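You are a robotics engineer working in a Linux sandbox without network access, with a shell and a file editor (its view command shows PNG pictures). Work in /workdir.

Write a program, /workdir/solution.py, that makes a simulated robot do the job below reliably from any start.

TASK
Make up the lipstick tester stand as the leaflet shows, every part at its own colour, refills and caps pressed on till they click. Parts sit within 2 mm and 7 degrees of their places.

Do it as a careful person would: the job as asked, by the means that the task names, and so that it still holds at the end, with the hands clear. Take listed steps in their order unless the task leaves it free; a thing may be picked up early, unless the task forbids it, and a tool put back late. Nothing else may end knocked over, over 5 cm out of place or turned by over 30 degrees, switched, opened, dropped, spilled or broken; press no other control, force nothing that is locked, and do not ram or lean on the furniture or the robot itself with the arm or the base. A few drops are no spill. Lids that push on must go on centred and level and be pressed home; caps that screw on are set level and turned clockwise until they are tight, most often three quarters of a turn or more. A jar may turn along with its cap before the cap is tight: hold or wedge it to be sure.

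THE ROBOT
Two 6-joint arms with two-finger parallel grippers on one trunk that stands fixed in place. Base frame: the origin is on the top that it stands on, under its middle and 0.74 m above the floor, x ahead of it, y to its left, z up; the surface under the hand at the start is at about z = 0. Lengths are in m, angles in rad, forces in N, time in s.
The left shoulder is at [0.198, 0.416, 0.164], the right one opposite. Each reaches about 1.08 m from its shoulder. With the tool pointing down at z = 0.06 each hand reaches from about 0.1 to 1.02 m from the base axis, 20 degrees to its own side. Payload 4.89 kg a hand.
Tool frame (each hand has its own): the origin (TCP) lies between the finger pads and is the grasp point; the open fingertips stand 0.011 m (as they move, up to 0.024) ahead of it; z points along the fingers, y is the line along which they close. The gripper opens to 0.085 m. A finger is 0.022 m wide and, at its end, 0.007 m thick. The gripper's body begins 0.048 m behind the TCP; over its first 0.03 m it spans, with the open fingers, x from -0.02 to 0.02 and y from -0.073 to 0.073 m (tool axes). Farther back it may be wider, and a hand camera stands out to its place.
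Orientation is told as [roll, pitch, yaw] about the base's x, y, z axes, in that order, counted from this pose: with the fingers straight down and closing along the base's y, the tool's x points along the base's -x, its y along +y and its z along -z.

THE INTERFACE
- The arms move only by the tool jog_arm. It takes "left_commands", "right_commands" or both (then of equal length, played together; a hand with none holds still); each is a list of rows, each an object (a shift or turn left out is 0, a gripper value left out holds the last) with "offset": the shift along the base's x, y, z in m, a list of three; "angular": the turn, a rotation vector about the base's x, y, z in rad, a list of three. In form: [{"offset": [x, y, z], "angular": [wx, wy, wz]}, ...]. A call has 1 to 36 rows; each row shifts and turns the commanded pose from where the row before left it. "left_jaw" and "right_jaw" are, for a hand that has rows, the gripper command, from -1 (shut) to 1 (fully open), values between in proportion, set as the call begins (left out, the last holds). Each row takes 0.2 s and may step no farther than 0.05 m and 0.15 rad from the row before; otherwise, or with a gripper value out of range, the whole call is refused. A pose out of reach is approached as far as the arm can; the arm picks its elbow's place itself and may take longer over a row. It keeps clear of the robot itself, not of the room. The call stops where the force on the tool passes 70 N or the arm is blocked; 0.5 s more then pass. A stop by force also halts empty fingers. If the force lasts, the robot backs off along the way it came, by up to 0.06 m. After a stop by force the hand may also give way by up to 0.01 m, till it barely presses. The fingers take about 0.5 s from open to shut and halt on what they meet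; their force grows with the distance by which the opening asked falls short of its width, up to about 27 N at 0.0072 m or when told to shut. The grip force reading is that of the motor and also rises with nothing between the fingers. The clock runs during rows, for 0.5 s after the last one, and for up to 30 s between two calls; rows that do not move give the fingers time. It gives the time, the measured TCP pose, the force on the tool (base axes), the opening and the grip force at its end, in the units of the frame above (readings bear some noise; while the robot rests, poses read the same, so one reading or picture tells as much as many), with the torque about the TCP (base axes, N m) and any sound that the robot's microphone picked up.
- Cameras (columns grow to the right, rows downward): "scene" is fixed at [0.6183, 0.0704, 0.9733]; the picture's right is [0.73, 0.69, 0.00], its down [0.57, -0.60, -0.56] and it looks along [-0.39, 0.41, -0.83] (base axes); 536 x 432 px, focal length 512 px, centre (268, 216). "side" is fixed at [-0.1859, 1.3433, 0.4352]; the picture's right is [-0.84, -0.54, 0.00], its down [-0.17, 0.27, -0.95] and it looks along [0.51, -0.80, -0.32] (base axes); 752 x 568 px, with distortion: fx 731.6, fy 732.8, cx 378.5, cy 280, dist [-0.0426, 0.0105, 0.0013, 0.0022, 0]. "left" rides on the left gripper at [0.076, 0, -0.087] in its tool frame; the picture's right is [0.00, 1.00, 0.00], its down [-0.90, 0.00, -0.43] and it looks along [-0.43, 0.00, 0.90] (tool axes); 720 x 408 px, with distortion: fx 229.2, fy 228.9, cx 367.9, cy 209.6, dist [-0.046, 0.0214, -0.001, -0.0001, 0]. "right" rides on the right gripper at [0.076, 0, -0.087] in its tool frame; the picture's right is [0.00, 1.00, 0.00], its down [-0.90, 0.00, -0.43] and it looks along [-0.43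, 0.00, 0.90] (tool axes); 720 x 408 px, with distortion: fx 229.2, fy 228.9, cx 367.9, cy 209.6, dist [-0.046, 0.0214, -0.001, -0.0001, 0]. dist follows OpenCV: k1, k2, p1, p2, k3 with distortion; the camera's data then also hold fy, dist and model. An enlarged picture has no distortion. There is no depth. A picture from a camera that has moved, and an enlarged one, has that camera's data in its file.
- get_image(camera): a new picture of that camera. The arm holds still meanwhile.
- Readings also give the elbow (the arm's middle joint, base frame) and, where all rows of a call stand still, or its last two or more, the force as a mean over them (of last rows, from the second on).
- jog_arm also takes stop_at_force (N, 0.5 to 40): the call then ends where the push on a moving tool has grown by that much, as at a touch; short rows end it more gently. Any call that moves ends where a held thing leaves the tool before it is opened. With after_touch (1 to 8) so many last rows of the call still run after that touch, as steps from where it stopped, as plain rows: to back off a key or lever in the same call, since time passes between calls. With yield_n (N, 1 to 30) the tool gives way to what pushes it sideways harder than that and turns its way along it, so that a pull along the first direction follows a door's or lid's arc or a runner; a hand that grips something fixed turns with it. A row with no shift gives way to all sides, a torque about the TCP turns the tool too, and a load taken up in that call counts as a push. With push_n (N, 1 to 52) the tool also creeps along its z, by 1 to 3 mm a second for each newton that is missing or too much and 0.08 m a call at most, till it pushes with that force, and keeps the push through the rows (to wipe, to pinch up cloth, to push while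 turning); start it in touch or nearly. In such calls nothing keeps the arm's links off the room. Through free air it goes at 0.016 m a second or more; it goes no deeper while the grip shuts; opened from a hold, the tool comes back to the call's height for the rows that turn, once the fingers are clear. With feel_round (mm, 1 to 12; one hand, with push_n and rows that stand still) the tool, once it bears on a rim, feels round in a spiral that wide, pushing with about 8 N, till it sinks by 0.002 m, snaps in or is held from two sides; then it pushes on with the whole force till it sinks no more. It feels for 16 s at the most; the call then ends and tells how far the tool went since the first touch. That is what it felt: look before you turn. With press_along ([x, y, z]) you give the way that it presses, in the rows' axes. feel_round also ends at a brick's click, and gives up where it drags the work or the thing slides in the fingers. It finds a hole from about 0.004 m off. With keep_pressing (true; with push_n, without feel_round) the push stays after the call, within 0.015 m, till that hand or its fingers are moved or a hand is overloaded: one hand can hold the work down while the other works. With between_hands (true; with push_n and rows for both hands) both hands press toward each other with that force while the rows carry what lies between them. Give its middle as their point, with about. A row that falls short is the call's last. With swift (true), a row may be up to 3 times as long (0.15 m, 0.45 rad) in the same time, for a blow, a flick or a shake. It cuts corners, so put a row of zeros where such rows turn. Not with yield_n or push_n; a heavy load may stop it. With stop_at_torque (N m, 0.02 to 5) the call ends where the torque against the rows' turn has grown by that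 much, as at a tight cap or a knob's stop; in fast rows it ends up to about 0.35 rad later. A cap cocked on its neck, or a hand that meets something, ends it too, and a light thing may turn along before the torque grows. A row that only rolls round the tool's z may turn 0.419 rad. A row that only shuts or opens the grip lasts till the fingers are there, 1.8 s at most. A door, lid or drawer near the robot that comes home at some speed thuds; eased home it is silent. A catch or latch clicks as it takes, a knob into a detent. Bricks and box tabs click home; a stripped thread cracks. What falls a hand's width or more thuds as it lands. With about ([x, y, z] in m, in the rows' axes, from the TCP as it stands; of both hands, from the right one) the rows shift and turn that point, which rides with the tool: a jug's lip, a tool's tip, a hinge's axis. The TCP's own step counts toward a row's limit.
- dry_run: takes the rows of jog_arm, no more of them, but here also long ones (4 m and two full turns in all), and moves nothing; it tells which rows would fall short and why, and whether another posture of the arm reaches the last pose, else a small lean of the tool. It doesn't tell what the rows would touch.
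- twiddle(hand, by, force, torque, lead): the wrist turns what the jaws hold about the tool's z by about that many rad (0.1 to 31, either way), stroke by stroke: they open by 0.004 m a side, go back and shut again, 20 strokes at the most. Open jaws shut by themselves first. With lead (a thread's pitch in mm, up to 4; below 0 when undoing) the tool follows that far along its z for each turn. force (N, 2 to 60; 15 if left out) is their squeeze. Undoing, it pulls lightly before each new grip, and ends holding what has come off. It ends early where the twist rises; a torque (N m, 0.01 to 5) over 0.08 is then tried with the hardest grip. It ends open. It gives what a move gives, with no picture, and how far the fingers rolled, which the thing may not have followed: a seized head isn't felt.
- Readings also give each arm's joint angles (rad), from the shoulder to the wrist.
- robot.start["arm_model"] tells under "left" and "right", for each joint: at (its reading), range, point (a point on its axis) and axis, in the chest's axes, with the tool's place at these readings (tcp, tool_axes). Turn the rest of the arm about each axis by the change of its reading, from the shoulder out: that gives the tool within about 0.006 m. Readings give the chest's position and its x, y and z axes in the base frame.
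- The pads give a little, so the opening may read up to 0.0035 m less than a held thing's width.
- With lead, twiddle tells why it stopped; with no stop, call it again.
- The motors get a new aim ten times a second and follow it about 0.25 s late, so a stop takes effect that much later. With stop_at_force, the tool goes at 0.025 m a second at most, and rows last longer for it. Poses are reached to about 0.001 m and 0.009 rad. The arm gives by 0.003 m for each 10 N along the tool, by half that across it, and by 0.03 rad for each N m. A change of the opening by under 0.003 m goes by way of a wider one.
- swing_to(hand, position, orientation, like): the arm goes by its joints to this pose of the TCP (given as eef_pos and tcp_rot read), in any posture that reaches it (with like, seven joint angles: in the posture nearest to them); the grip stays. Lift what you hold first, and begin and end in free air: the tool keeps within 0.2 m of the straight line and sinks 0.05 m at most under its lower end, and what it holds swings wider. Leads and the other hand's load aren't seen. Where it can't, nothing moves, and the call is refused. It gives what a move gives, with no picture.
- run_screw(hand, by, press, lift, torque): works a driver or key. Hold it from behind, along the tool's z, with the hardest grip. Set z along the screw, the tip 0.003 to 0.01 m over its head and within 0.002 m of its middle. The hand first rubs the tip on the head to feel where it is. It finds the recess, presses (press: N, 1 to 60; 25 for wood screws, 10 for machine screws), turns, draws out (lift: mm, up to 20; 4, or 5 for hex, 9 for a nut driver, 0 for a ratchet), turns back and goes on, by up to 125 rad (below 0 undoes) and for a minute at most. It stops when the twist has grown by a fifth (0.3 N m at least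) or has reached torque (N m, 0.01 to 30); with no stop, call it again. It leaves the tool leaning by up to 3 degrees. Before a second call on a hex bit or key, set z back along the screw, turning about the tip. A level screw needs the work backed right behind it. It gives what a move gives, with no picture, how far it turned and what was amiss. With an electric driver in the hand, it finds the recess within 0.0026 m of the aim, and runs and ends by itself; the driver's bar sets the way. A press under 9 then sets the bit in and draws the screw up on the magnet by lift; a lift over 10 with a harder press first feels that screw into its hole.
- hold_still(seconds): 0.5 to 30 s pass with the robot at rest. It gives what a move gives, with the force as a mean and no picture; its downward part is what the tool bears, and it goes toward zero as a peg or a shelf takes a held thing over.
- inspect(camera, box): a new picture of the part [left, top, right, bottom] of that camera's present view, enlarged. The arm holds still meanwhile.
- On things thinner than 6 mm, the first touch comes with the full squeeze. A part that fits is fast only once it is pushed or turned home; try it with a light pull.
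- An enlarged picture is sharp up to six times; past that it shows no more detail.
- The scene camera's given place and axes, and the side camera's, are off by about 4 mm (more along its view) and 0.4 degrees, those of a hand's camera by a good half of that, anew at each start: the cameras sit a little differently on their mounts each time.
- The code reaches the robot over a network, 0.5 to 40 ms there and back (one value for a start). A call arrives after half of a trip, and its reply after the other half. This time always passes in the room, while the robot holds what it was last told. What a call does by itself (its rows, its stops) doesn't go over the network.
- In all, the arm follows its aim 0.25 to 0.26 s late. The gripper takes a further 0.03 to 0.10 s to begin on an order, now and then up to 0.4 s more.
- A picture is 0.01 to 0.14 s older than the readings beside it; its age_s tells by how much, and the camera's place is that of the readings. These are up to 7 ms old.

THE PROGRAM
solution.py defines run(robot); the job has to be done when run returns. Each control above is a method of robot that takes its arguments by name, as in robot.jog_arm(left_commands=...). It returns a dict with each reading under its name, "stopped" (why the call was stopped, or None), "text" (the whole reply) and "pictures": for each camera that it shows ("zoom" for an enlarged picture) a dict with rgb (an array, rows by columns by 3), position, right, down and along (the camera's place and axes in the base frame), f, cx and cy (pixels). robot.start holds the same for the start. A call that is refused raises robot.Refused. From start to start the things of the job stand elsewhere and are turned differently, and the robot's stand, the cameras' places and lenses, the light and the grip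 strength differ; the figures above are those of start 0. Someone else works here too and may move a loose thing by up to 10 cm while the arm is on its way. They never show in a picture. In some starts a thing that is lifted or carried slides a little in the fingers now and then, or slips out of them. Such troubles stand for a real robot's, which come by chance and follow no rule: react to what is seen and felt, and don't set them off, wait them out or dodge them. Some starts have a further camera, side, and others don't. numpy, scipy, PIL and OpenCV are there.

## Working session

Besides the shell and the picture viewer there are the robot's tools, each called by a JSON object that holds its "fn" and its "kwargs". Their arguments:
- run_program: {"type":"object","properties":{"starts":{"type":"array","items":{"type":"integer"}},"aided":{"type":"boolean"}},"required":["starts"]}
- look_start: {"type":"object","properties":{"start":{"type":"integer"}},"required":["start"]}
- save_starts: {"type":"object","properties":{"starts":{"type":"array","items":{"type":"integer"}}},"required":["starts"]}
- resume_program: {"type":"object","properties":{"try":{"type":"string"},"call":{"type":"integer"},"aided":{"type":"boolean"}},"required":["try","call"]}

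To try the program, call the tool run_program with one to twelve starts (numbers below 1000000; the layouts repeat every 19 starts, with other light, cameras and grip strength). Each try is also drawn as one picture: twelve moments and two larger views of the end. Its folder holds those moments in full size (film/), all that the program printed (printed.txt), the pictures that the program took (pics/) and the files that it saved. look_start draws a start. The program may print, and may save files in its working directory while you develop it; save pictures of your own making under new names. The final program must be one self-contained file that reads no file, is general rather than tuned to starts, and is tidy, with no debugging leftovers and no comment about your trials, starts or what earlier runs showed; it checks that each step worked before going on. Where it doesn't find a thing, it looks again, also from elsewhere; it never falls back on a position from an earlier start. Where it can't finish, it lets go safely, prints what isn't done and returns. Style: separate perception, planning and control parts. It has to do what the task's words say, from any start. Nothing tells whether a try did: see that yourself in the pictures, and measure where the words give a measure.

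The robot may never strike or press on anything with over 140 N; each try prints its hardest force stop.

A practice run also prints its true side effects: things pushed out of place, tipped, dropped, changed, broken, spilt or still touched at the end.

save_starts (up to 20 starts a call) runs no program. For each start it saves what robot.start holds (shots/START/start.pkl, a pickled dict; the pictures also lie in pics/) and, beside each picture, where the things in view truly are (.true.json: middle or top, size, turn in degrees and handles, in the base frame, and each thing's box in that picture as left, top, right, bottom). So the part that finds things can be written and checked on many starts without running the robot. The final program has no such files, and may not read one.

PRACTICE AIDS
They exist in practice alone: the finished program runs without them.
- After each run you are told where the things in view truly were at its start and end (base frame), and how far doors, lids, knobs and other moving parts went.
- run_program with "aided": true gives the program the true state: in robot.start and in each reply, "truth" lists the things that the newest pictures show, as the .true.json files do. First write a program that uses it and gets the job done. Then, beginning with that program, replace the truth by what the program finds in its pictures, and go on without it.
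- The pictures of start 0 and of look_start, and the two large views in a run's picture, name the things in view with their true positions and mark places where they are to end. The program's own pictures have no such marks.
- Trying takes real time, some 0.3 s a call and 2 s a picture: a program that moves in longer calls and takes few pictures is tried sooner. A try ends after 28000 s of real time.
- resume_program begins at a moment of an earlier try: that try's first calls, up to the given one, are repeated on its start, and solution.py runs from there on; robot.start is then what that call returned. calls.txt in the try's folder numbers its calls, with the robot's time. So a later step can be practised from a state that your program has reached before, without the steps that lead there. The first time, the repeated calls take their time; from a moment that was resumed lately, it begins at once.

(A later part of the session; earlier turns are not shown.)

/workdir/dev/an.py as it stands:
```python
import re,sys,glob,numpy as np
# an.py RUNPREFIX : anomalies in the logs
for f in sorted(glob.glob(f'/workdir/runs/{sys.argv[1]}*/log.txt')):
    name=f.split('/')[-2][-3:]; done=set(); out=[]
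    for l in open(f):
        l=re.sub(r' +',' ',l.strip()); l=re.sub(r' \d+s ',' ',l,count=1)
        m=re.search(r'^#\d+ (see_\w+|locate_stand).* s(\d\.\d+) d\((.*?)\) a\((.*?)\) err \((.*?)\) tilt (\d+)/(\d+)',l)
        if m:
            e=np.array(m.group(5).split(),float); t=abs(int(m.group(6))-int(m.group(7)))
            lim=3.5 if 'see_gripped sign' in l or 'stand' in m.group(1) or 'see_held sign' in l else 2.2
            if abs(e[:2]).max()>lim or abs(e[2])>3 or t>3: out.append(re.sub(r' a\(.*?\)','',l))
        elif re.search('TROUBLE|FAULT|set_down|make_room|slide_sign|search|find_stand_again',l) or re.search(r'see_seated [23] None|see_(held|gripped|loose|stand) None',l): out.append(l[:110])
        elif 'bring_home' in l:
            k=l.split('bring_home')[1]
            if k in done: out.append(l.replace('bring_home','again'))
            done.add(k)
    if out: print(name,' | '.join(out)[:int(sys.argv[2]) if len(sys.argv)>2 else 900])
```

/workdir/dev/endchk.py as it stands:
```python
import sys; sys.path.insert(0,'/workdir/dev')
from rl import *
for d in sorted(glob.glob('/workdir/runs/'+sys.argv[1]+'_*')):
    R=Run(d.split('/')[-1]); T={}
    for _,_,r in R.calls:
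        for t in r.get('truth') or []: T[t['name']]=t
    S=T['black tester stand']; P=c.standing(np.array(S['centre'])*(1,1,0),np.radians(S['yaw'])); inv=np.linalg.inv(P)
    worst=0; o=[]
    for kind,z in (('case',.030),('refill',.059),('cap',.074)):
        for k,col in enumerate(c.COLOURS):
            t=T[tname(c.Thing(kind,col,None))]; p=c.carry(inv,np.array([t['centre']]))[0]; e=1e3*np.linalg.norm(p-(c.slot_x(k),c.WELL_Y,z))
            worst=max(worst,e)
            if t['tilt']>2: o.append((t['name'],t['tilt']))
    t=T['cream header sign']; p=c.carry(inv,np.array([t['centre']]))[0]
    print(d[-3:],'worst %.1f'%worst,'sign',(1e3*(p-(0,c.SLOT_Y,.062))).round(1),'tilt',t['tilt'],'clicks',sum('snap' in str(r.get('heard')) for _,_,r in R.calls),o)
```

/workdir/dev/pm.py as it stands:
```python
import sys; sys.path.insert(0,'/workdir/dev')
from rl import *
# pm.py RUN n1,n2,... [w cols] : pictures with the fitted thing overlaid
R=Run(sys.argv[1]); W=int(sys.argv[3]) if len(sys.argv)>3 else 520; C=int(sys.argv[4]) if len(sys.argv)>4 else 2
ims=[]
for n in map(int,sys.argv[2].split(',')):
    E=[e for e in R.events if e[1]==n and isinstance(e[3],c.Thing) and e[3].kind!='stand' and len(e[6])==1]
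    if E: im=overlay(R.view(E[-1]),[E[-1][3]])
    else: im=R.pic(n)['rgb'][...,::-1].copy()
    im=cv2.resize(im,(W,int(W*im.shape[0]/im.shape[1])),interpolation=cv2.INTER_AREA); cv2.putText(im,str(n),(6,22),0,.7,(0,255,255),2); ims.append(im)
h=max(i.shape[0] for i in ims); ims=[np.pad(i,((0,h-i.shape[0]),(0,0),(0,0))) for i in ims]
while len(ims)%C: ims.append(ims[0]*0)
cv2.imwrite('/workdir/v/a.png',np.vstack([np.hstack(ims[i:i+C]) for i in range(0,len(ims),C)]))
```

```bash
cd /workdir; python3 dev/endchk.py 033 | sed 's/clicks/c/; s/worst/w/; s/  */ /g' | tr '\n' ';'; echo; python3 dev/an.py 033 700
```

```text
170 w 1.6 sign [ 0.7 -0.9 0. ] tilt 0 c 8 [];171 w 414.9 sign [211.7 166.7 -7. ] tilt 0 c 3 [('orange lipstick refill', 98)];172 w 1.1 sign [-1. 0.2 0. ] tilt 0 c 8 [];173 w 0.9 sign [0.4 0.1 0. ] tilt 0 c 8 [];174 w 0.9 sign [1.3 0.7 0. ] tilt 0 c 8 [];175 w 1.0 sign [-0.6 0.2 0. ] tilt 0 c 8 [];176 w 1.0 sign [ 0.7 -0.7 0. ] tilt 0 c 8 [];177 w 1.8 sign [-0.6 1. 0. ] tilt 0 c 8 [];178 w 0.6 sign [ 0.6 -0. 0. ] tilt 0 c 8 [];179 w 1.3 sign [0.6 0.2 0. ] tilt 0 c 8 [];180 w 1.4 sign [-0.7 0. 0. ] tilt 0 c 8 [];181 w 0.7 sign [0.1 0.9 0. ] tilt 0 c 8 [];
170 #168 find_stand_again
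171 #189 TROUBLE there is no way to take the part | #189 make_room [('refill', 'orange')] | #189 TROUBLE there is no way to take the part | #189 again [('refill', 'orange')] | #189 search [('refill', 'orange')] | #197 TROUBLE there is no way to take the part | #197 make_room [('refill', 'orange')] | #197 TROUBLE there is no way to take the part | #197 again [('refill', 'orange')] | #197 search [('refill', 'orange')] | #205 TROUBLE there is no way to take the part | #205 make_room [('refill', 'orange')] | #205 TROUBLE there is no way to take the part | #225 again [('refill', 'orange')] | #225 search [('refill', 'orange')] | #233 TROUBLE there is no way to take the part | #233 make_room [('refill'
172 #46 see_held purple case s0.86 d(0.5 -0.0 -3.7) err (-0.2 -0.8 -3.6) tilt 1/0 | #49 see_held purple case s0.89 d(-0.2 0.1 -0.0) err (-0.0 -1.0 -4.0) tilt 0/1 | #94 find_stand_again | #299 find_stand_again | #331 see_loose sign s0.57 d(4.4 14.5 0.0) err (2.8 15.7 -0.0) tilt 0/0
173 #47 TROUBLE the part is not in the fingers | #47 again [('case', 'red')] | #47 search [('case', 'red')] | #61 see_seated 3 None | #76 set_down | #83 again [('case', 'red')] | #94 TROUBLE the part is not in the fingers | #94 again [('case', 'red')] | #94 search [('case', 'red')] | #420 again [('sign', '')]
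174 #52 TROUBLE the fingers did not close on the part | #54 again [('case', 'purple')] | #54 search [('case', 'purple')] | #89 TROUBLE the part is not in the fingers | #89 again [('case', 'purple')] | #89 search [('case', 'purple')] | #103 see_seated 3 purple case s0.68 d(-1.4 0.4 7.3) err (-6.5 -1.7 4.3) tilt 180/46 | #106 see_loose purple case s0.48 d(1.0 0.7 0.0) err (-5.5 -1.0 4.3) tilt 180/46 | #121 TROUBLE the part is not in the fingers | #189 again [('case', 'purple')] | #189 search [('case', 'purple')] | #203 see_seated 3 None | #218 set_down | #225 again [('case', 'purple')] | #236 find_stand_again
176 #42 TROUBLE the fingers did not close on the part | #44 again [('case', 'red')] | #44 search [('case', 'red')]
177 #68 find_stand_again | #180 set_down | #187 again [('refill', 'orange')] | #289 find_stand_again | #365 again [('sign', '')]
178 #146 see_seated 1 red refill s0.90 d(-0.5 0.3 2.9) err (-0.3 0.1 3.4) tilt 0/0
179 #163 set_down | #171 again [('refill', 'orange')] | #358 again [('sign', '')]
180 #296 TROUBLE the part is not in the fingers | #296 again [('cap', 'purple')] | #296 search [('cap', 'purple')] | #314 TROUBLE the part is not in the fingers | #314 again [('cap', 'purple')] | #314 search [('cap', 'purple')] | #328 see_seated 3 None | #351 find_stand_again
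181 #141 TROUBLE the part is not in the fingers | #141 again [('refill', 'purple')] | #141 search [('refill', 'purple')] | #199 find_stand_again
```

```bash
cd /workdir && grep -n 'orange refill\|transfer' runs/033_start171/log.txt | sed 's/.*\(#[0-9]* [0-9]*s\).*\(orange refill [^;]*\).*/\1 \2/' | tail -22 | cut -c1-110; for r in 024_start114 026_start133 031_start152; do echo $r; grep -A3 "bring_home \[('refill', 'orange')\]" runs/$r/log.txt | grep -E 'transfer|see_loose' | cut -c1-140; done; OMP_NUM_THREADS=1 python3 dev/pm.py 033_start171 191,193,195,197 500 2
```

```text
124:#169 295s   transfer c1.0 lean -10 doubt 0.0 direct True
142:#189 329s   transfer cinf
145:#189 329s   transfer cinf
#197 351s orange refill 0.71 err (-0.0 0.6 0.4) tilt 97/98
151:#197 351s   transfer cinf
154:#197 351s   transfer cinf
#205 376s orange refill 0.71 err (-0.7 0.5 0.4) tilt 97/98
160:#205 376s   transfer cinf
163:#205 376s   transfer cinf
166:#205 376s   transfer c1.4 lean 30 doubt 0.0 direct True
#233 432s orange refill 0.68 err (-0.4 0.6 0.4) tilt 97/98
187:#233 432s   transfer cinf
#241 454s orange refill 0.69 err (-0.2 0.6 0.4) tilt 97/98
195:#241 454s   transfer cinf
#249 476s orange refill 0.70 err (-0.2 0.5 0.4) tilt 97/98
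203:#249 476s   transfer cinf
#257 498s orange refill 0.69 err (-0.3 0.5 0.4) tilt 97/98
211:#257 498s   transfer cinf
#265 520s orange refill 0.68 err (-0.3 0.4 0.4) tilt 97/98
219:#265 520s   transfer cinf
#273 543s orange refill 0.68 err (-0.1 0.6 0.4) tilt 97/98
227:#273 543s   transfer cinf
024_start114
#205 362s   transfer c5.8 lean 68 doubt 0.8 direct True
#208 370s   see_loose orange refill s0.90 d(-0.2 0.8 0.0) a(-0.0 -0.0 -1.3) err (-0.3 0.2 0.4) tilt 97/98
026_start133
#175 294s   transfer c5.8 lean 68 doubt 0.8 direct True
#178 302s   see_loose orange refill s0.90 d(-0.4 0.1 0.0) a(-0.0 0.0 0.7) err (-0.6 -0.1 0.4) tilt 97/98
031_start152
#181 319s   transfer c30.0 lean -76 doubt 2.8 direct False
#184 326s   see_loose orange refill s0.86 d(-0.7 0.7 0.0) a(0.0 -0.0 1.4) err (0.1 0.7 0.4) tilt 97/98
#197 350s   transfer c4.6 lean 60 doubt 0.3 direct True
#200 359s   see_loose orange refill s0.94 d(4.2 -3.4 -1.1) a(-3.7 5.9 4.6) err (0.2 0.6 0.4) tilt 97/98
#200 359s   transfer c5.4 lean 68 doubt 0.8 direct True
```

View /workdir/v/a.png

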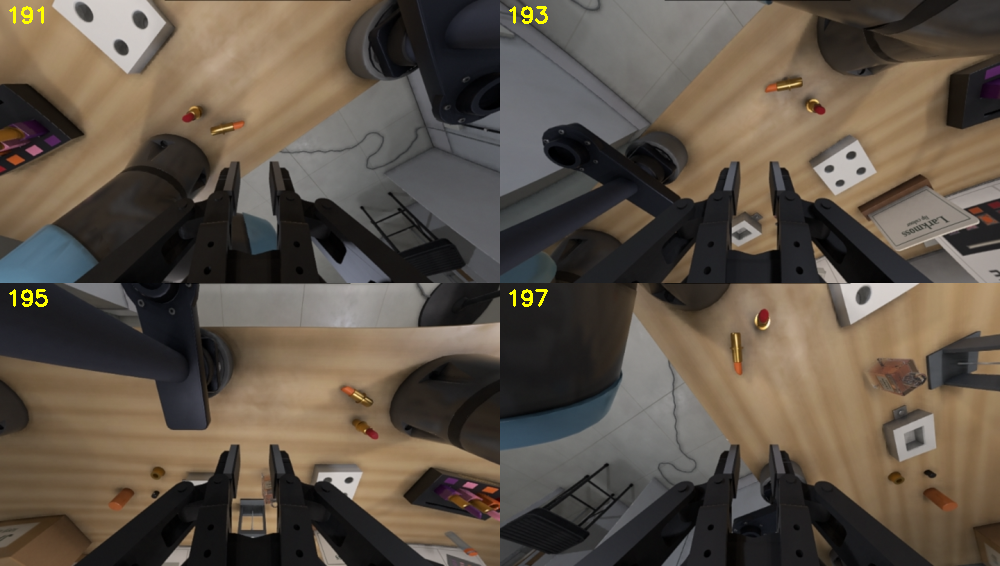

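```bash
cd /workdir; ls; ls dev src; wc -l src/*; cat build.sh; cat dev/rl.py
```

```text
build.sh
col1.py
col2.py
col3.py
col4.py
dev
e1.py
e2.py
exp_head.py
geo1.py
geo2.py
hm.py
hm2.py
kin0.py
kin_core.py
mont.py
obs.pkl
pics
runs
shots
solution.py
src
src_v1
start0
t1.py
v
dev:
a.txt
an.py
b.txt
c1.py
c2.py
c3.py
c4.py
chaos.py
col.pkl
core.py
db.py
e1.py
e10.py
e2.py
e3.py
e4.py
e5.py
e6.py
e7.py
e8.py
e9.py
ed.py
endchk.py
eq.py
ev.sh
f1.py
f2.py
f3.py
final_v1.py
g1.py
g10.py
g11.py
g12.py
g13.py
g14.py
g15.py
g16.py
g17.py
g18.py
g19.py
g2.py
g20.py
g3.py
g3b.py
g4.py
g5.py
g6.py
g7.py
g8.py
g9.py
h0.py
h1.py
h2.py
h3.py
held.pkl
k_head.py
k_lean.py
k_rim.py
k_shallow.py
k_sign.py
lg.sh
lib.py
lint.py
m1.py
m2.py
m3.py
mkscenes.py
mkstate.py
o1.txt
o2.txt
old_core.py
p1.py
pk.py
pl1.py
pl2.py
pl3.py
pl4.py
pm.py
rec.py
resume.py
rl.py
s1.py
s2.py
s3.py
s4.py
s5.py
s6.py
s7.py
scenes.pkl
scenes_old.pkl
sh.py
sl.py
state.pkl
strip.py
survey_run.py
t0.py
t1.py
t10.py
t11.py
t12.py
t13.py
t14.py
t2.py
t3.py
t4.py
t5.py
t6.py
t7.py
t8.py
t9.py
t_kin.py
tr.py
v1.py
wrap.py
x0.py
x1.py

src:
a_base.py
b_things.py
c_see.py
d_fine.py
e_map.py
f_plan.py
g_hand.py
h_job.py
   284 src/a_base.py
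   117 src/b_things.py
   361 src/c_see.py
   332 src/d_fine.py
   398 src/e_map.py
   485 src/f_plan.py
   127 src/g_hand.py
   479 src/h_job.py
  2583 total
cd /workdir; cat src/*.py > dev/core.py
if [ "$1" = rec ]; then cat dev/core.py dev/rec.py $2 > solution.py; fi
if [ "$1" = final ]; then python3 dev/wrap.py dev/core.py solution.py; fi
import sys,pickle,cv2,glob,numpy as np
sys.path.insert(0,'/workdir'); sys.path.insert(0,'/workdir/dev')
import core as c
from lib import overlay,tname,mont
def unplain(x):
    if isinstance(x,tuple) and len(x)==2 and x[0] in('Thing','Scene') and isinstance(x[1],dict):
        f={k:unplain(v) for k,v in x[1].items()}; o=object.__new__(getattr(c,x[0])); o.__dict__.update(f); return o
    if isinstance(x,dict): return {k:unplain(v) for k,v in x.items()}
    return type(x)(unplain(v) for v in x) if isinstance(x,(list,tuple)) else x
def decode(p): return cv2.imread(p['file'])[...,::-1].copy() if 'file' in p else cv2.imdecode(p['rgb'],1)
class Run:
    def __init__(s,name):
        s.name=name
        d=pickle.load(open(glob.glob(f'/workdir/runs/{name}*/rec.pkl')[0] if not name[-1].isdigit() else f'/workdir/runs/{name}/rec.pkl','rb')); s.calls,s.start=d['calls'],d['start']; s.events=unplain(d['events'])
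        F=sorted(glob.glob(f'/workdir/runs/{name}/pics/*.png'),key=lambda f:int(f.split('/')[-1].split('_')[0])); F=[f for f in F if not f.split('/')[-1].startswith('000')]
        P=[p for _,_,r in s.calls for p in r['pictures'].values()]
        if len(F)==len(P):
            for f,p in zip(F,P): p['file']=f
    def pic(s,n,cam=None):
        P=s.calls[n-1][2]['pictures']; p=dict(P[cam] if cam else list(P.values())[0]); p['rgb']=decode(p); return p
    def view(s,e):
        cam=object.__new__(c.Camera); cam.__dict__.update(e[4][2]); return c.View(s.pic(e[1]),e[4][0],e[4][1],cam)
    def views(s,e):
        cam=object.__new__(c.Camera); cam.__dict__.update(e[4][2]); arm=c.Arm('left',s.start); return [c.View(s.pic(n),t,o,cam,arm.capsules(arm.joints(t))[:5]) for n,t,o in e[6]]
    def scene(s,e):
        import zlib; sc=[x for x in e[2] if isinstance(x,c.Scene)][0]; sc.clutter,sc.table=pickle.loads(zlib.decompress(pickle.load(open(f'/workdir/runs/{s.name}/maps.pkl','rb')))); return sc
    def ev(s,name,n=None): return [e for e in s.events if e[0]==name and (n is None or e[1]==n)]
class Done(Exception): pass
class Fake:
    """Plays the recorded replies back, whatever is asked."""
    def __init__(s,R,upto): s.R,s.n,s.upto,s.start=R,0,upto,R.start
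    class Refused(Exception): pass
    def __getattr__(s,name):
        def call(**k):
            if s.n>=s.upto: raise Done()
            n,_,r=s.R.calls[s.n]; s.n+=1
            if n!=name: raise Done('diverged at %d: %s/%s'%(s.n,name,n))
            return dict(r,pictures={a:dict(p,rgb=decode(p)) for a,p in r['pictures'].items()})
        return call
def replay(name,upto,mod=c):
    R=Run(name); job=mod.Job(Fake(R,upto))
    try: job.work()
    except (Done,mod.Trouble) as e: print("done",e)
    return R,job
```

```bash
cd /workdir; cat src/f_plan*
```

```text
# ======================================================================================
# Planning
# ======================================================================================

# The height on a part at which the pads begin, that of its axis as it lies, and the turns that leave it alike.
GRIP_FROM = {"case": 0.018, "refill": 0.0235, "cap": 0.018, "sign": 0.074}
LYING_HEIGHT = {"case": 0.011, "refill": 0.0105, "cap": 0.0105}
LIKE_TURNS = {"case": 4, "refill": 24, "cap": 24, "sign": 2}

# How much wider than a part the fingers open; how far before a grip they halt; how high a part is lined up.
WIDE, AJAR = 0.018, 0.009
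HOVER, SAFE_HEIGHT = 0.06, 0.115

# Gaps to things on the table, and the cost of a pose by the number of them that it keeps.
MARGINS = (0.0, 0.003, 0.006, 0.009, 0.015, 0.024)
FINGER_COST = np.array([np.inf, 8, 3, 1.2, 0.5, 0.1, 0])
BODY_COST = np.array([np.inf, 20, 8, 3, 1.5, 0.4, 0])
SET_DOWN_COST, LAY_DOWN_COST = 5.0, 15.0


@functools.lru_cache(maxsize=64)
def hand_skin(opening):
    """Points on the fingers, and on the rest of the hand."""
    solids = hand_solids(opening)
    return (np.concatenate([s.skin(0.005) for s in solids if s.high > -0.025]),
            np.concatenate([s.skin(0.011) for s in solids if s.high <= -0.025]))


@dataclass(eq=False)
class Hold:
    """A way to hold a part.

    It has the tool's pose in the part's frame, the opening in the grip and on the way there, a cost for its risk,
    the number of like poses round the part's axis, and whether the part can be pressed home in it.
    """
    pose: np.ndarray
    width: float
    opening: float
    doubt: float
    turns: int
    lean: float
    bite: float
    fits: bool


def make_hold(part, lean, bite=0.009, start=None, play=WIDE, askew=False):
    """The tool leans about its closing line; the pads begin at a height on the part and bite so far past its axis."""
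    kind, rotation = part.kind, turn(np.radians(lean) * Y) @ DOWN
    height = (start or GRIP_FROM[kind]) + bite * abs(rotation[2, 2]) + PAD_HALF_WIDTH * abs(rotation[0, 2])
    pose = frame(height * Z + (bite - tip_reach(WIDTH[kind])) * rotation[:, 2], rotation)
    shallow = max(0.009 - bite - 0.008 * abs(rotation[2, 2]) * (abs(lean) > 42), 0)
    edge_on = kind == "sign" and lean > -5
    doubt = 200 * shallow + 20 * (0.009 - bite) + 200 * (WIDE - play) + askew * (3 + 1000 * (0.009 - bite)) + bool(start) + 2 * edge_on
    opening = WIDTH[kind] * (1.4 if askew else 1) + play
    fits = not start and not askew and -30 <= lean <= 76 and bite > -0.005
    return Hold(pose, WIDTH[kind], opening, doubt, 24 if askew else LIKE_TURNS[kind], lean, bite, fits)


def usual_holds(part):
    """Holds from which a part can be pressed home."""
    leans = (0, 10, -10, 20, -20, 30, -30, 40) + (() if part.kind == "sign" else (50, 60, 68, 75, -45, -55))
    bites = (0.009,) if part.tilt < 0.3 or part.kind == "sign" else (0.009, 0.006, 0.004, 0.0025, 0.001)
    return [make_hold(part, lean, bite) for lean in leans for bite in bites]


def corner_holds(sign, play=WIDE, higher=0.0):
    """Holds all along the sign's top edge and round its upper corners."""
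    return [replace(hold, pose=shifted(hold.pose, aside * X + higher * Z), doubt=hold.doubt + 20 * abs(aside) + 200 * higher, fits=True)
            for hold in (make_hold(sign, lean, play=play) for lean in range(-60, 91, 15))
            for aside in (-0.052, -0.03, 0, 0.03, 0.052) if aside * hold.lean > 0 or abs(hold.lean) <= 30]


def awkward_holds(part):
    """Holds for a part that is hard to get at; most are only good for moving it to a better place."""
    if part.kind == "sign":
        return corner_holds(part) + corner_holds(part, AJAR) + corner_holds(part, AJAR, 0.01)
    if part.tilt < 0.3:
        bites = [(bite, False) for bite in (0.009, 0.005, 0.001, -0.004, -0.0065)] + [(0.009, True), (0.001, True)]
        return [make_hold(part, lean, bite, None, play, askew) for lean in (-45, -30, -15, 0, 15, 30, 40, 50, 60)
                for play in (WIDE, AJAR) for bite, askew in (bites if part.kind == "case" else bites[:2])]
    if part.tilt > np.pi - 0.3:
        return [make_hold(part, side * lean, bite, start, play) for side in (1, -1) for lean in (120, 132, 144, 162, 180)
                for bite in (0.009, 0.004, 0.001) for start in (0.002, 0.008) for play in (WIDE, AJAR)]
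    return [make_hold(part, side * lean, bite, start, play) for side in (1, -1) for lean in range(28, 156, 8)
            for bite in (0.008, 0.004, 0.001, -0.001) for start in (None, 0.016, 0.010, 0.004) for play in (WIDE, AJAR)]


def endwise_holds(part):
    """Holds by the two ends, for a part that lies along something; for a refill they are the last resort."""
    length = HEIGHT[part.kind]
    return [Hold(frame(length / 2 * Z + (bite - tip_reach(length)) * X + aside * Y, np.array([side * Y, side * Z, X]).T),
                 length, length + play, 2 + 200 * (WIDE - play) + 20 * (part.kind == "refill"), 24, 0, bite, False)
            for side in (1, -1) for aside in (0, 0.007, -0.007) for bite in (0.006, 0.002) for play in (WIDE, AJAR)]


def sign_touches():
    """Ways to press on the lying sign with the open fingers: the tool's pose and the tips in its frame, and a cost."""
    places = [(0, 0, yaw) for yaw in range(0, 360, 30)]
    places += [(side * 0.036, 0, yaw) for side in (1, -1) for yaw in (0, 180)]
    places += [(0, side * 0.056, yaw) for side in (1, -1) for yaw in (90, 270)]
    for (x, y, yaw), lean in itertools.product(places, np.radians([0, 20, -20, 35, -35])):
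        touch = np.linalg.inv(flat_sign(0 * X, 0.0)) @ pointing_down((x, y, WIDTH["sign"]), np.radians(yaw))
        tool = touch @ frame(0 * X, turn(lean * Y)) @ frame((np.sign(lean) * PAD_HALF_WIDTH, 0, -tip_reach(FULL_OPENING)))
        doubt = 0.5 * bool(x or y) + 3 * abs(lean) + 1.5 * (not y) * np.sin(np.radians(yaw)) ** 2
        yield tool, carry(touch, np.array([0.046 * Y, -0.046 * Y])), doubt


def span(part, tool):
    """How far apart a part keeps the fingers."""
    return (HEIGHT if abs(part.pose[:3, 2] @ tool[:3, 1]) > 0.85 else WIDTH)[part.kind]


def fills(opening, part, tool):
    """Whether the opening is what it should be with this part between the fingers."""
    return max(span(part, tool) - 0.0055, 0.0015) < opening < span(part, tool) + 0.011


def ways_to_hold(part):
    """Families of holds, the better ones first, each with the part as the closing fingers will turn it."""
    yield part, usual_holds(part)
    yield part, awkward_holds(part)
    if part.kind != "sign" and abs(part.pose[2, 2]) < 0.6:
        yield replace(part), endwise_holds(part)
    if part.kind != "sign" and abs(part.pose[2, 2]) < 0.2:
        for skew in np.radians([20, -20, 40, -40]):
            play = AJAR + (2 * PAD_HALF_WIDTH * abs(np.sin(skew)) + WIDTH[part.kind]) / np.cos(skew) - WIDTH[part.kind]
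            start = HEIGHT[part.kind] / 2 - PAD_HALF_WIDTH + 0.003 * (part.kind == "refill")
            holds = [replace(make_hold(part, side * lean, bite, start, play), doubt=3 + 5 * abs(skew))
                     for side in (1, -1) for lean in range(28, 156, 8) for bite in (0.005, 0.001)]
            yield replace(part, pose=nudged(part, np.r_[0 * X, skew * Z])), holds


def like_poses(part, count):
    """The poses that differ from a part's own by equal turns about its axis."""
    return part.pose @ standing(np.zeros(3), np.arange(count) * 2 * np.pi / count)


def backed(poses, distance):
    """Tool poses drawn back along the fingers."""
    return poses @ frame(-distance * Z)


def rise(part):
    """How far a part has to go straight up to come free."""
    return 0.012 if part.corners[:, 2].min() < 0.003 else 0.03


def clamped(part, tool, opening):
    """A part as the closing fingers leave it: midway between them and square to them, or a case by two corners."""
    inside = np.linalg.inv(tool) @ part.pose
    if span(part, tool) > WIDTH[part.kind]:
        return replace(part, pose=shifted(part.pose, tool[:3, 1] * ((origin(tool) - part.middle) @ tool[:3, 1])))
    axis = unit(inside[:3, 2] * (1, 0, 1))
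    squared = frame(carry(inside, HEIGHT[part.kind] / 2 * Z[None])[0] * (1, 0, 1) - HEIGHT[part.kind] / 2 * axis,
                    np.stack([np.cross(Y, axis), Y, axis], -1))
    askew = part.kind == "case" and part.tilt < 0.3 and opening > WIDTH["case"] + 0.005
    return replace(part, pose=tool @ squared @ standing(np.zeros(3), askew * np.pi / 4))


def nearest_like(goal, pose):
    """Of the poses that look the same as a goal, the one nearest to this pose."""
    spin = bearing((axes(goal.pose).T @ axes(pose))[:, 1]) - np.pi / 2
    spin -= wrap(spin, 2 * np.pi / LIKE_TURNS[goal.kind]) * (goal.kind in ("case", "sign"))
    return goal.pose @ standing(np.zeros(3), spin)


def load_points(part, tool):
    """Points on a held part, in the tool's frame."""
    return carry(np.linalg.inv(tool), part.skin(0.008))


def survey_pose(base, reach, azimuth, height):
    """The tool pointing down, with the wide side of the picture along the arm."""
    return pointing_down(base * (1, 1, 0) + reach * heading(azimuth) + height * Z, azimuth - np.pi / 2)


def next_part(scene, base, setbacks):
    """The part to do next: of the first unfinished step, the one with the fewest setbacks and the nearest seat.

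    A cap that will stand in the shoulder's way goes last in its step.
    """
    def rank(key):
        reach = norm((scene.seat(*key).middle - base)[:2])
        return setbacks[key] // 3, key[0] == "cap" and reach < 0.21, reach
    return next((min(set(step) - scene.seated, key=rank) for step in STEPS if not scene.seated.issuperset(step)), None)


class Planner:
    """Chooses grasps, places and routes that keep clear of the robot's body and of what stands on the table."""

    def __init__(self, arm, others, scene, part_key=None):
        self.arm, self.others, self.scene = arm, others, scene
        self.heights, self.rests = scene.relief(part_key), {}
        self.grown = np.array([cv2.dilate(self.heights, disc(margin)) for margin in MARGINS + (0.045,)])
        points = np.concatenate([thing.skin(0.015) for thing in scene.things(part_key)])
        self.tall = points[(points[:, 2] > 0.07) & (norm(points - arm.base) < 0.3)]
        extremes = np.percentile(np.argwhere(scene.table)[:, ::-1], (0.1, 99.9), 0)
        self.bounds = TABLE_GRID.low + TABLE_GRID.cell * extremes

    def room(self, points, layers=slice(len(MARGINS))):
        """How many of the margins all points (in the last but one axis) keep."""
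        cells = np.clip(np.int32(TABLE_GRID.cells(points) + 0.5), 0, np.array(TABLE_GRID.shape[::-1]) - 1)
        return (points[..., 2] > self.grown[layers][:, cells[..., 1], cells[..., 0]] + 0.0012).all(-1).sum(0)

    def shoulder_cost(self, q, points):
        """The shoulder hangs low over the table, so it must keep off tall things near the arm's base."""
        gap = self.arm.shoulder_gap(q, points)
        return np.where(gap > 0.002, 5 * ramp(gap, 0.022, 0.002), np.inf)

    def elbow_cost(self, q):
        """The camera does not see what stands on the floor behind the arm, so the elbow should stay near the table."""
        ends = np.stack(self.arm.capsules(q)[5][:2], -2)[..., :2]
        return 14 * ramp(abs(ends - np.clip(ends, *self.bounds)).sum(-1).max(-1), 0.2, 0.28) ** 2

    def cost(self, poses, opening, load=None):
        """What each tool pose costs for being near to things; infinite where it is not allowed."""
        fingers, body = hand_skin(round(opening, 3))
        cost = np.full(len(poses), np.inf)
        outposts = np.concatenate([square(PAD_HALF_WIDTH, opening / 2 + out) + (tip_reach(opening) - back) * Z
                                   for out, back in ((0, 0), (0.008, 0), (0.015, 0.01), (0.03, 0.036))])
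        index = np.flatnonzero(self.room(carry(poses, outposts), slice(1)))
        if len(index) > 600:
            for some in np.array_split(index, len(index) // 300):
                cost[some] = self.cost(poses[some], opening, load)
            return cost
        q = self.arm.joints(poses[index])
        gap = self.arm.clearance(np.nan_to_num(q, nan=9.0), opening, self.others)
        index, q, gap = (a[gap > 0.003] for a in (index, q, gap))
        wrist = np.concatenate([np.linspace(a, b, 5, axis=-2) - r * Z for a, b, r in self.arm.capsules(q)[6:9]], -2)
        cost[index] = (2 * ramp(gap, 0.025, 0.007) + 8 * ramp(gap, 0.007, 0.003) + self.shoulder_cost(q, self.tall) + self.elbow_cost(q)
                       + np.where(self.room(wrist, slice(-1, None)), 0, np.inf) + BODY_COST[self.room(carry(poses[index], body))])
        if load is not None:
            cost[index] += self.shoulder_cost(q, carry(poses[index], load))
            fingers = np.concatenate([fingers, load])
        cost[index] += FINGER_COST[self.room(carry(poses[index], fingers))]
        return cost

    def worst(self, stages):
        """The greatest cost of each candidate over several stages, each given as poses and opening."""
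        cost = np.zeros(len(stages[0][0]))
        for poses, opening in stages:
            good = np.isfinite(cost)
            cost[good] = np.maximum(cost[good], self.cost(poses[good], opening))
        return cost

    def sight(self, poses, thing):
        """For each tool pose, the share of a thing's upper half that the camera sees past the other things."""
        points = np.linspace(thing.middle, thing.ends[1], 3)
        lines = np.linspace(points, carry(poses, CAMERA_EYE[None]), 90, axis=-2)
        return self.room(lines[..., 5:, :], slice(1)).mean(-1)

    def effort(self, poses, q):
        """A small cost for leaning the tool and for moving the joints far."""
        lean = np.arccos(np.clip(-poses[:, 2, 2], -1, 1))
        return lean + 0.5 * ramp(-poses[:, 2, 0], 0, 1) + 0.15 * np.nan_to_num(abs(self.arm.joints(poses) - q).max(-1))

    def picks(self, part, holds, q):
        """For each hold that can be had: its cost, the best tool pose for it, and the hold; the cheapest first."""
        found = []
        for width, opening, turns in sorted({(hold.width, hold.opening, hold.turns) for hold in holds}):
            group = [hold for hold in holds if (hold.width, hold.opening, hold.turns) == (width, opening, turns)]
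            poses = (like_poses(part, turns) @ np.array([hold.pose for hold in group])[:, None]).reshape(-1, 4, 4)
            stages = [(poses, opening), (poses, width), (shifted(poses, rise(part) * Z), width)]
            stages += [(backed(poses, HOVER * share), opening) for share in (0.3, 0.6, 1)]
            cost = self.worst(stages) + self.effort(poses, q)
            good = np.isfinite(cost)
            cost[good] += 1.5 * (1 - self.sight(poses[good], part))
            found += [(costs.min() + hold.doubt, options[costs.argmin()], hold) for hold, costs, options
                      in zip(group, cost.reshape(-1, turns), poses.reshape(-1, turns, 4, 4)) if np.isfinite(costs.min())]
        return sorted(found, key=lambda pick: pick[0])

    def lowering(self, part, goals, hold, lift, q):
        """The cost of lowering a held part to each of these goals, letting go and rising again."""
        poses, opening = goals @ hold, span(part, part.pose @ hold) + AJAR
        return self.worst([(shifted(poses, lift * share * Z), opening) for share in (0, 0.3, 0.6, 1)]) + self.effort(poses, q)

    def fitting(self, part, hold, q):
        """The cost of pressing a held part home, and the best pose of the part for that."""
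        goals = like_poses(self.scene.seat(*part.key), LIKE_TURNS[part.kind])
        cost = self.lowering(part, goals, hold, SAFE_HEIGHT - SEAT[part.kind], q)
        marks = carry(np.linalg.inv(shifted(goals @ hold, 0.03 * Z)), swatch_middles(self.scene.stand.pose)).reshape(-1, 3)
        hidden = np.any([solid.hides(CAMERA_EYE, marks, 0.005) for solid in hand_solids(WIDTH[part.kind])[1:]], 0)
        cost += 0.3 * hidden.reshape(-1, 4).sum(1) + 2 * ramp(hold[2, 2], -0.6, -0.25)
        cost += self.shoulder_cost(np.nan_to_num(self.arm.joints(goals @ hold)), self.scene.seat(*part.key).skin(0.015))
        return cost.min(), goals[cost.argmin()]

    def pressing(self, part, q):
        """The best way to grip a part that stands in its seat, in the form that transfer gives."""
        play = WIDE if part.key == SIGN else AJAR
        picks = self.picks(part, [make_hold(part, lean, play=play) for lean in (0, 15, -15, 30, -30, 45)], q)
        return (*picks[0][1:], True) if picks else None

    def free_spots(self, near, count=5):
        """Places on the table with room all round, within easy reach, the nearest first."""
        room = cv2.distanceTransform(np.uint8(self.scene.table & (self.heights == 0)), cv2.DIST_L2, 5) * TABLE_GRID.cell
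        cells = np.argwhere(room[::4, ::4] > 0.03) * 4
        points = np.c_[TABLE_GRID.low + TABLE_GRID.cell * cells[:, ::-1], np.zeros(len(cells))]
        reach = norm((points - self.arm.base)[:, :2])
        cost = norm(points - near) + 12 * np.maximum(0.08 - room[tuple(cells.T)], 0) + 5 * np.maximum(abs(reach - 0.36) - 0.1, 0)
        spots = []
        for point in points[np.argsort(cost)[:800]]:
            if len(spots) < count and all(norm(point - spot) > 0.05 for spot in spots):
                spots.append(point)
        return spots

    def resting_poses(self, part, q):
        """Poses for a part on free spots: upright, lying and on its head, each with the cost of going on from there."""
        if part.key not in self.rests:
            places = np.reshape(self.free_spots(part.middle * (1, 1, 0)), (-1, 1, 3))
            spots = standing(places, np.radians(np.arange(0, 360, 15))).reshape(-1, 4, 4)
            level = frame(LYING_HEIGHT[part.kind] * Z - HEIGHT[part.kind] / 2 * X, turn(np.pi / 2 * Y))
            lying = (spots[:, None] @ level @ standing(np.zeros(3), np.arange(4) * np.pi / 2)).reshape(-1, 4, 4)
            upturned = spots @ frame(HEIGHT[part.kind] * Z, DOWN)
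            hold = make_hold(part, 56, 0.0025)
            tools = lying @ hold.pose
            onward = self.worst([(backed(tools, far), hold.opening) for far in (0, HOVER)]) + self.effort(tools, q)
            costs = np.r_[np.zeros(len(spots)), LAY_DOWN_COST + onward.reshape(-1, 4).min(1).repeat(4),
                          np.full(len(spots), 3 * LAY_DOWN_COST)]
            self.rests[part.key] = np.concatenate([spots, lying, upturned]), costs
        return self.rests[part.key]

    def setting_down(self, part, hold, q):
        """The cost of putting a held part on a free spot, and its pose there."""
        goals, onward = self.resting_poses(part, q)
        cost = self.lowering(part, goals, hold, 0.04, q) + onward
        return (cost.min(), goals[cost.argmin()]) if len(goals) else (np.inf, None)

    def transfer(self, part, q, reluctance=0.0, homeward=True):
        """The best way to take a part: its cost, then the tool's pose, the hold and whether it can go straight home."""
        least, best, detour = np.inf, None, None
        for turned, holds in ways_to_hold(part):
            picks = self.picks(turned, holds, q) if least > SET_DOWN_COST + 3 + LAY_DOWN_COST * (turned is not part) else []
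            for cost, pose, hold in picks:
                if homeward and hold.fits and cost < least:
                    cost += self.fitting(part, hold.pose, self.arm.joints(pose))[0]
                    if cost < least:
                        least, best = cost, (pose, hold, True)
            if part.kind == "sign" or least < SET_DOWN_COST + 2:
                continue
            if detour is None:
                upright = usual_holds(replace(part, pose=np.eye(4)))
                detour = SET_DOWN_COST + reluctance + min(20, *(self.fitting(part, hold.pose, q)[0] for hold in upright))
            unlike = {(pick[2].lean, pick[2].bite > 0.005): pick for pick in picks[::-1]}
            for cost, pose, hold in sorted(unlike.values(), key=lambda pick: pick[0]):
                if cost + detour < least:
                    cost += detour + self.setting_down(part, hold.pose, self.arm.joints(pose))[0]
                    if cost < least:
                        least, best = cost, (pose, hold, False)
        return least, best

    def blocker(self, part, q):
        """The loose neighbour most in the way of taking a part, if it could be taken without such neighbours."""
        near = [other for other in self.scene.loose.values()
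                if other.key != part.key and other.kind != "sign" and norm(other.middle - part.middle) < 0.12]
        rest = {key: other for key, other in self.scene.loose.items() if other not in near}
        plan = near and Planner(self.arm, self.others, replace(self.scene, loose=rest), part.key).transfer(part, q)[1]
        if not plan:
            return None
        hand = carry(plan[0], np.concatenate(hand_skin(round(plan[1].opening, 3))))
        return min(near, key=lambda other: segment_distance(hand, *other.ends).min())

    def overhang_cost(self, sign, poses, q):
        """The cost of taking the sign home from each of these poses, in which it lies out over the table's edge."""
        cost = np.full(len(poses), np.inf)
        for hold in corner_holds(sign):
            tools = (poses[:, None] @ like_poses(replace(sign, pose=np.eye(4)), 2) @ hold.pose).reshape(-1, 4, 4)
            taking = self.worst([(backed(tools, far), hold.opening) for far in (0, -0.005, HOVER)]).reshape(-1, 2).min(1)
            if np.isfinite(taking).any():
                cost = np.minimum(cost, taking + hold.doubt + self.fitting(sign, hold.pose, q)[0])
        return cost

    def slide_tolls(self, yaws, rows, columns, places):
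        """What it costs the lying sign to pass each of some places on the table, at each heading."""
        reach, inward = norm((places - self.arm.base)[..., :2]), places[..., 0] - self.bounds[0, 0]
        toll = 1 + 4 * ramp(reach, 0.26, 0.19)
        toll += 50 * (ramp(reach, 0.19, 0.17) + ramp(reach, 0.66, 0.72) + ramp(inward, 0.12, 0.06))
        toll += 2 * (cv2.dilate(self.heights, disc(0.11)) > 0.09)[rows, columns]
        offsets = np.stack(np.meshgrid(*[np.arange(-32, 33) * TABLE_GRID.cell] * 2, [0]), -1)[:, :, 0]
        covers = [(abs(offsets @ heading(yaw)) < 0.05) & (abs(offsets @ heading(yaw + np.pi / 2)) < 0.07) for yaw in yaws]
        taken = np.float32(self.grown[2] > 0)
        return toll + 3 * np.sqrt([abs(cv2.filter2D(taken, -1, np.float32(cover))[rows, columns]) for cover in covers])

    def slide_path(self, sign, q):
        """Poses in which a fallen sign slides to the table's left edge, where the fingers can take it; or None."""
        yaws, top = np.radians(np.arange(0, 360, 15)), bearing(sign.pose[:3, 2])
        rows, columns = np.mgrid[self.scene.edge_row - 6:0:-4, :TABLE_GRID.shape[1]:4]
        places = np.stack([columns, rows, 0 * rows], -1) * TABLE_GRID.cell + np.r_[TABLE_GRID.low, 0]
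        toll = self.slide_tolls(yaws, rows, columns, places)
        total = np.full(toll.shape, np.inf)
        total[np.argmin(abs(wrap(yaws - top)))].flat[np.argmin(norm(places - sign.middle))] = 0
        for _ in range(120):
            slid = ndimage.minimum_filter(total, (1, 3, 3))
            total = np.minimum(total, np.minimum(slid, ndimage.minimum_filter1d(slid, 3, 0, mode="wrap") + 0.9) + toll)
        handy = (abs(places[0, :, 0] - self.arm.base[0] - 0.36) < 0.14) & (np.arange(rows.shape[1]) % 2 == 0)
        ends = np.argwhere(np.isfinite(total[:, 0]) & handy)
        overhanging = flat_sign(places[0, ends[:, 1]], yaws[ends[:, 0]])
        cost = 0.03 * total[:, 0][tuple(ends.T)] + self.overhang_cost(sign, overhanging, q)
        if not np.isfinite(cost).any():
            return None
        nodes, steps = [np.insert(ends[cost.argmin()], 1, 0)], np.array(list(itertools.product((-1, 0, 1), repeat=3)))
        while total[tuple(nodes[-1])] > 0:
            near = nodes[-1] + steps
            near = np.c_[near[:, 0] % len(yaws), np.clip(near[:, 1:], 0, np.array(rows.shape) - 1)]
            nodes.append(near[np.argmin(total[tuple(near.T)] + 0.9 * abs(steps[:, 0]) + 0.02 * norm(steps))])
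        return np.array([flat_sign(sign.middle, top)] + [flat_sign(places[r, c], yaws[k]) for k, r, c in nodes[-2::-1]])

    def dragging(self, sign, path):
        """Tool poses that press on the sign with the open fingertips and take it as far along a path as they can."""
        best, edge = (np.inf, []), TABLE_GRID.point(self.scene.edge_row, 0)[1]
        face = sign.pose[:3, 1] / sign.pose[2, 1]
        for press, tips, doubt in sign_touches():
            tools, tips = path @ press, carry(path, tips)
            levels = sign.middle[2] - (tips[0] - sign.middle)[:, :2] @ face[:2]
            high = max(levels.max() - WIDTH["sign"] / 2, 0) * (norm(origin(path) - origin(path[0])) < 0.06)
            cost = self.cost(shifted(tools, high[:, None] * Z + 0.002 * Z), FULL_OPENING)
            jumps = np.r_[0, abs(np.diff(self.arm.joints(tools), axis=0)).max(1)]
            borne = (tips[..., 1].max(1) < edge + 0.03) & (tips[..., 1].min(1) < edge - 0.012)
            count = np.logical_and.accumulate((cost < 9) & (jumps < 1) & borne).sum()
            if count > 1:
                worth = cost[:count].max() + 2 * (len(path) - count) + 300 * np.ptp(levels) + doubt
                best = min(best, (worth, shifted(tools[:count], high[0] * Z)), key=lambda b: b[0])
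        return best[1]

    def climbs(self, pose, height, opening, load):
        """The best way from a pose up to where the hand and its load pass over everything, and its cost."""
        points = np.concatenate(hand_skin(round(opening, 3)) + (() if load is None else (load,)))
        up = max(0.0, height - carry(pose, points)[:, 2].min())
        out = unit((origin(pose) - self.arm.base) * (1, 1, 0))
        ways = [between(pose, shifted(pose, up * Z + far * out), 8) for far in (0, 0.03, 0.06, 0.1, 0.15, -0.04, -0.08)]
        ways += [between(pose, backed(pose, far), 8) for far in (0.06, 0.12) if far * -pose[2, 2] >= up]
        costs = self.cost(np.concatenate(ways), opening, load).reshape(len(ways), 8)
        reached = np.isfinite(self.arm.joints(np.array(ways))).all(-1)
        stuck = np.logical_and.accumulate(np.isinf(costs), 1) & (np.arange(8) < 5) & reached
        costs = np.where(stuck, 100, costs)[:, 1:].mean(1) + 2 * norm(origin(np.array(ways)[:, -1]) - origin(pose))
        return ways[costs.argmin()], costs.min()

    def route(self, start, goal, opening, load=None):
        """Legs of tool poses from start to goal: straight if it is near, else up, across by the joints and down."""
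        direct = between(start, goal, 8)
        if norm(origin(goal) - origin(start)) < 0.07 and norm(rotvec(axes(goal) @ axes(start).T)) < 0.5:
            if np.isfinite(self.cost(direct[1:], opening, load)).all():
                return [direct]
        best = (np.inf, None)
        for height in (SAFE_HEIGHT + 0.015, 0.18, 0.24, 0.30):
            (up, first), (down, last) = (self.climbs(pose, height, opening, load) for pose in (start, goal))
            if not np.isfinite(first + last):
                continue
            ends = self.arm.joints(np.array([up[-1], down[-1]]))
            for stops in self.detours(ends, height):
                across = self.arm.links(np.concatenate([np.linspace(a, b, int(abs(b - a).max() / 0.05) + 2)[1:]
                                                        for a, b in zip(stops, stops[1:])]))["pose"]
                cost = self.cost(across, opening, load).max() + 0.3 * len(stops) + 5 * height
                best = min(best, (cost, [up, across, between(down[-1], goal, 8)]), key=lambda b: b[0])
                if best[0] < 3.5:
                    return best[1]
        return best[1]

    def detours(self, ends, height):
        """Joint postures to pass through: none, then ones with the tool upright at an easy reach."""
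        yield ends
        for reach in (0.32, 0.42):
            easy = self.arm.joints(pointing_down(self.arm.base * (1, 1, 0) + reach * X + (height + 0.07) * Z, 0.0))
            first, last = (np.r_[end[0], easy[1:5], end[5]] for end in ends)
            yield ends[0], (first + last) / 2, ends[1]
            yield ends[0], first, last, ends[1]

    def viewpoints(self, thing, opening, q, count, height, load=None):
        """Tool poses from which the camera looks down on a thing from different sides."""
        point = thing.middle
        yaws, aside = combinations(np.radians(np.arange(0, 360, 20)), (0.0, 0.06, 0.12, 0.18))
        out = unit((point - self.arm.base) * (1, 1, 0))
        poses = pointing_down(point * (1, 1, 0) + height * Z + aside[:, None] * out + 0.02 * heading(yaws), yaws)
        if thing.kind == "sign":
            poses, aside = np.concatenate([poses @ frame(side * Y) for side in (0.11, -0.11)]), np.tile(aside, 2)
        eyes = carry(poses, CAMERA_EYE[None])[:, 0]
        toward_fingers = -dot(poses[:, :3, 0], unit(point - eyes))
        cost = (self.cost(poses, opening, load) + self.effort(poses, q) + 10 * aside
                + 12 * ramp(toward_fingers, 0.45, 0.65) + 5 * (1 - self.sight(poses, thing)))
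        chosen = []
        while len(chosen) < count and np.isfinite(cost.min()):
            chosen.append(poses[cost.argmin()])
            cost = cost + 6 * ramp(norm(eyes - eyes[cost.argmin()]), 0.15, 0.0)
        return chosen
```

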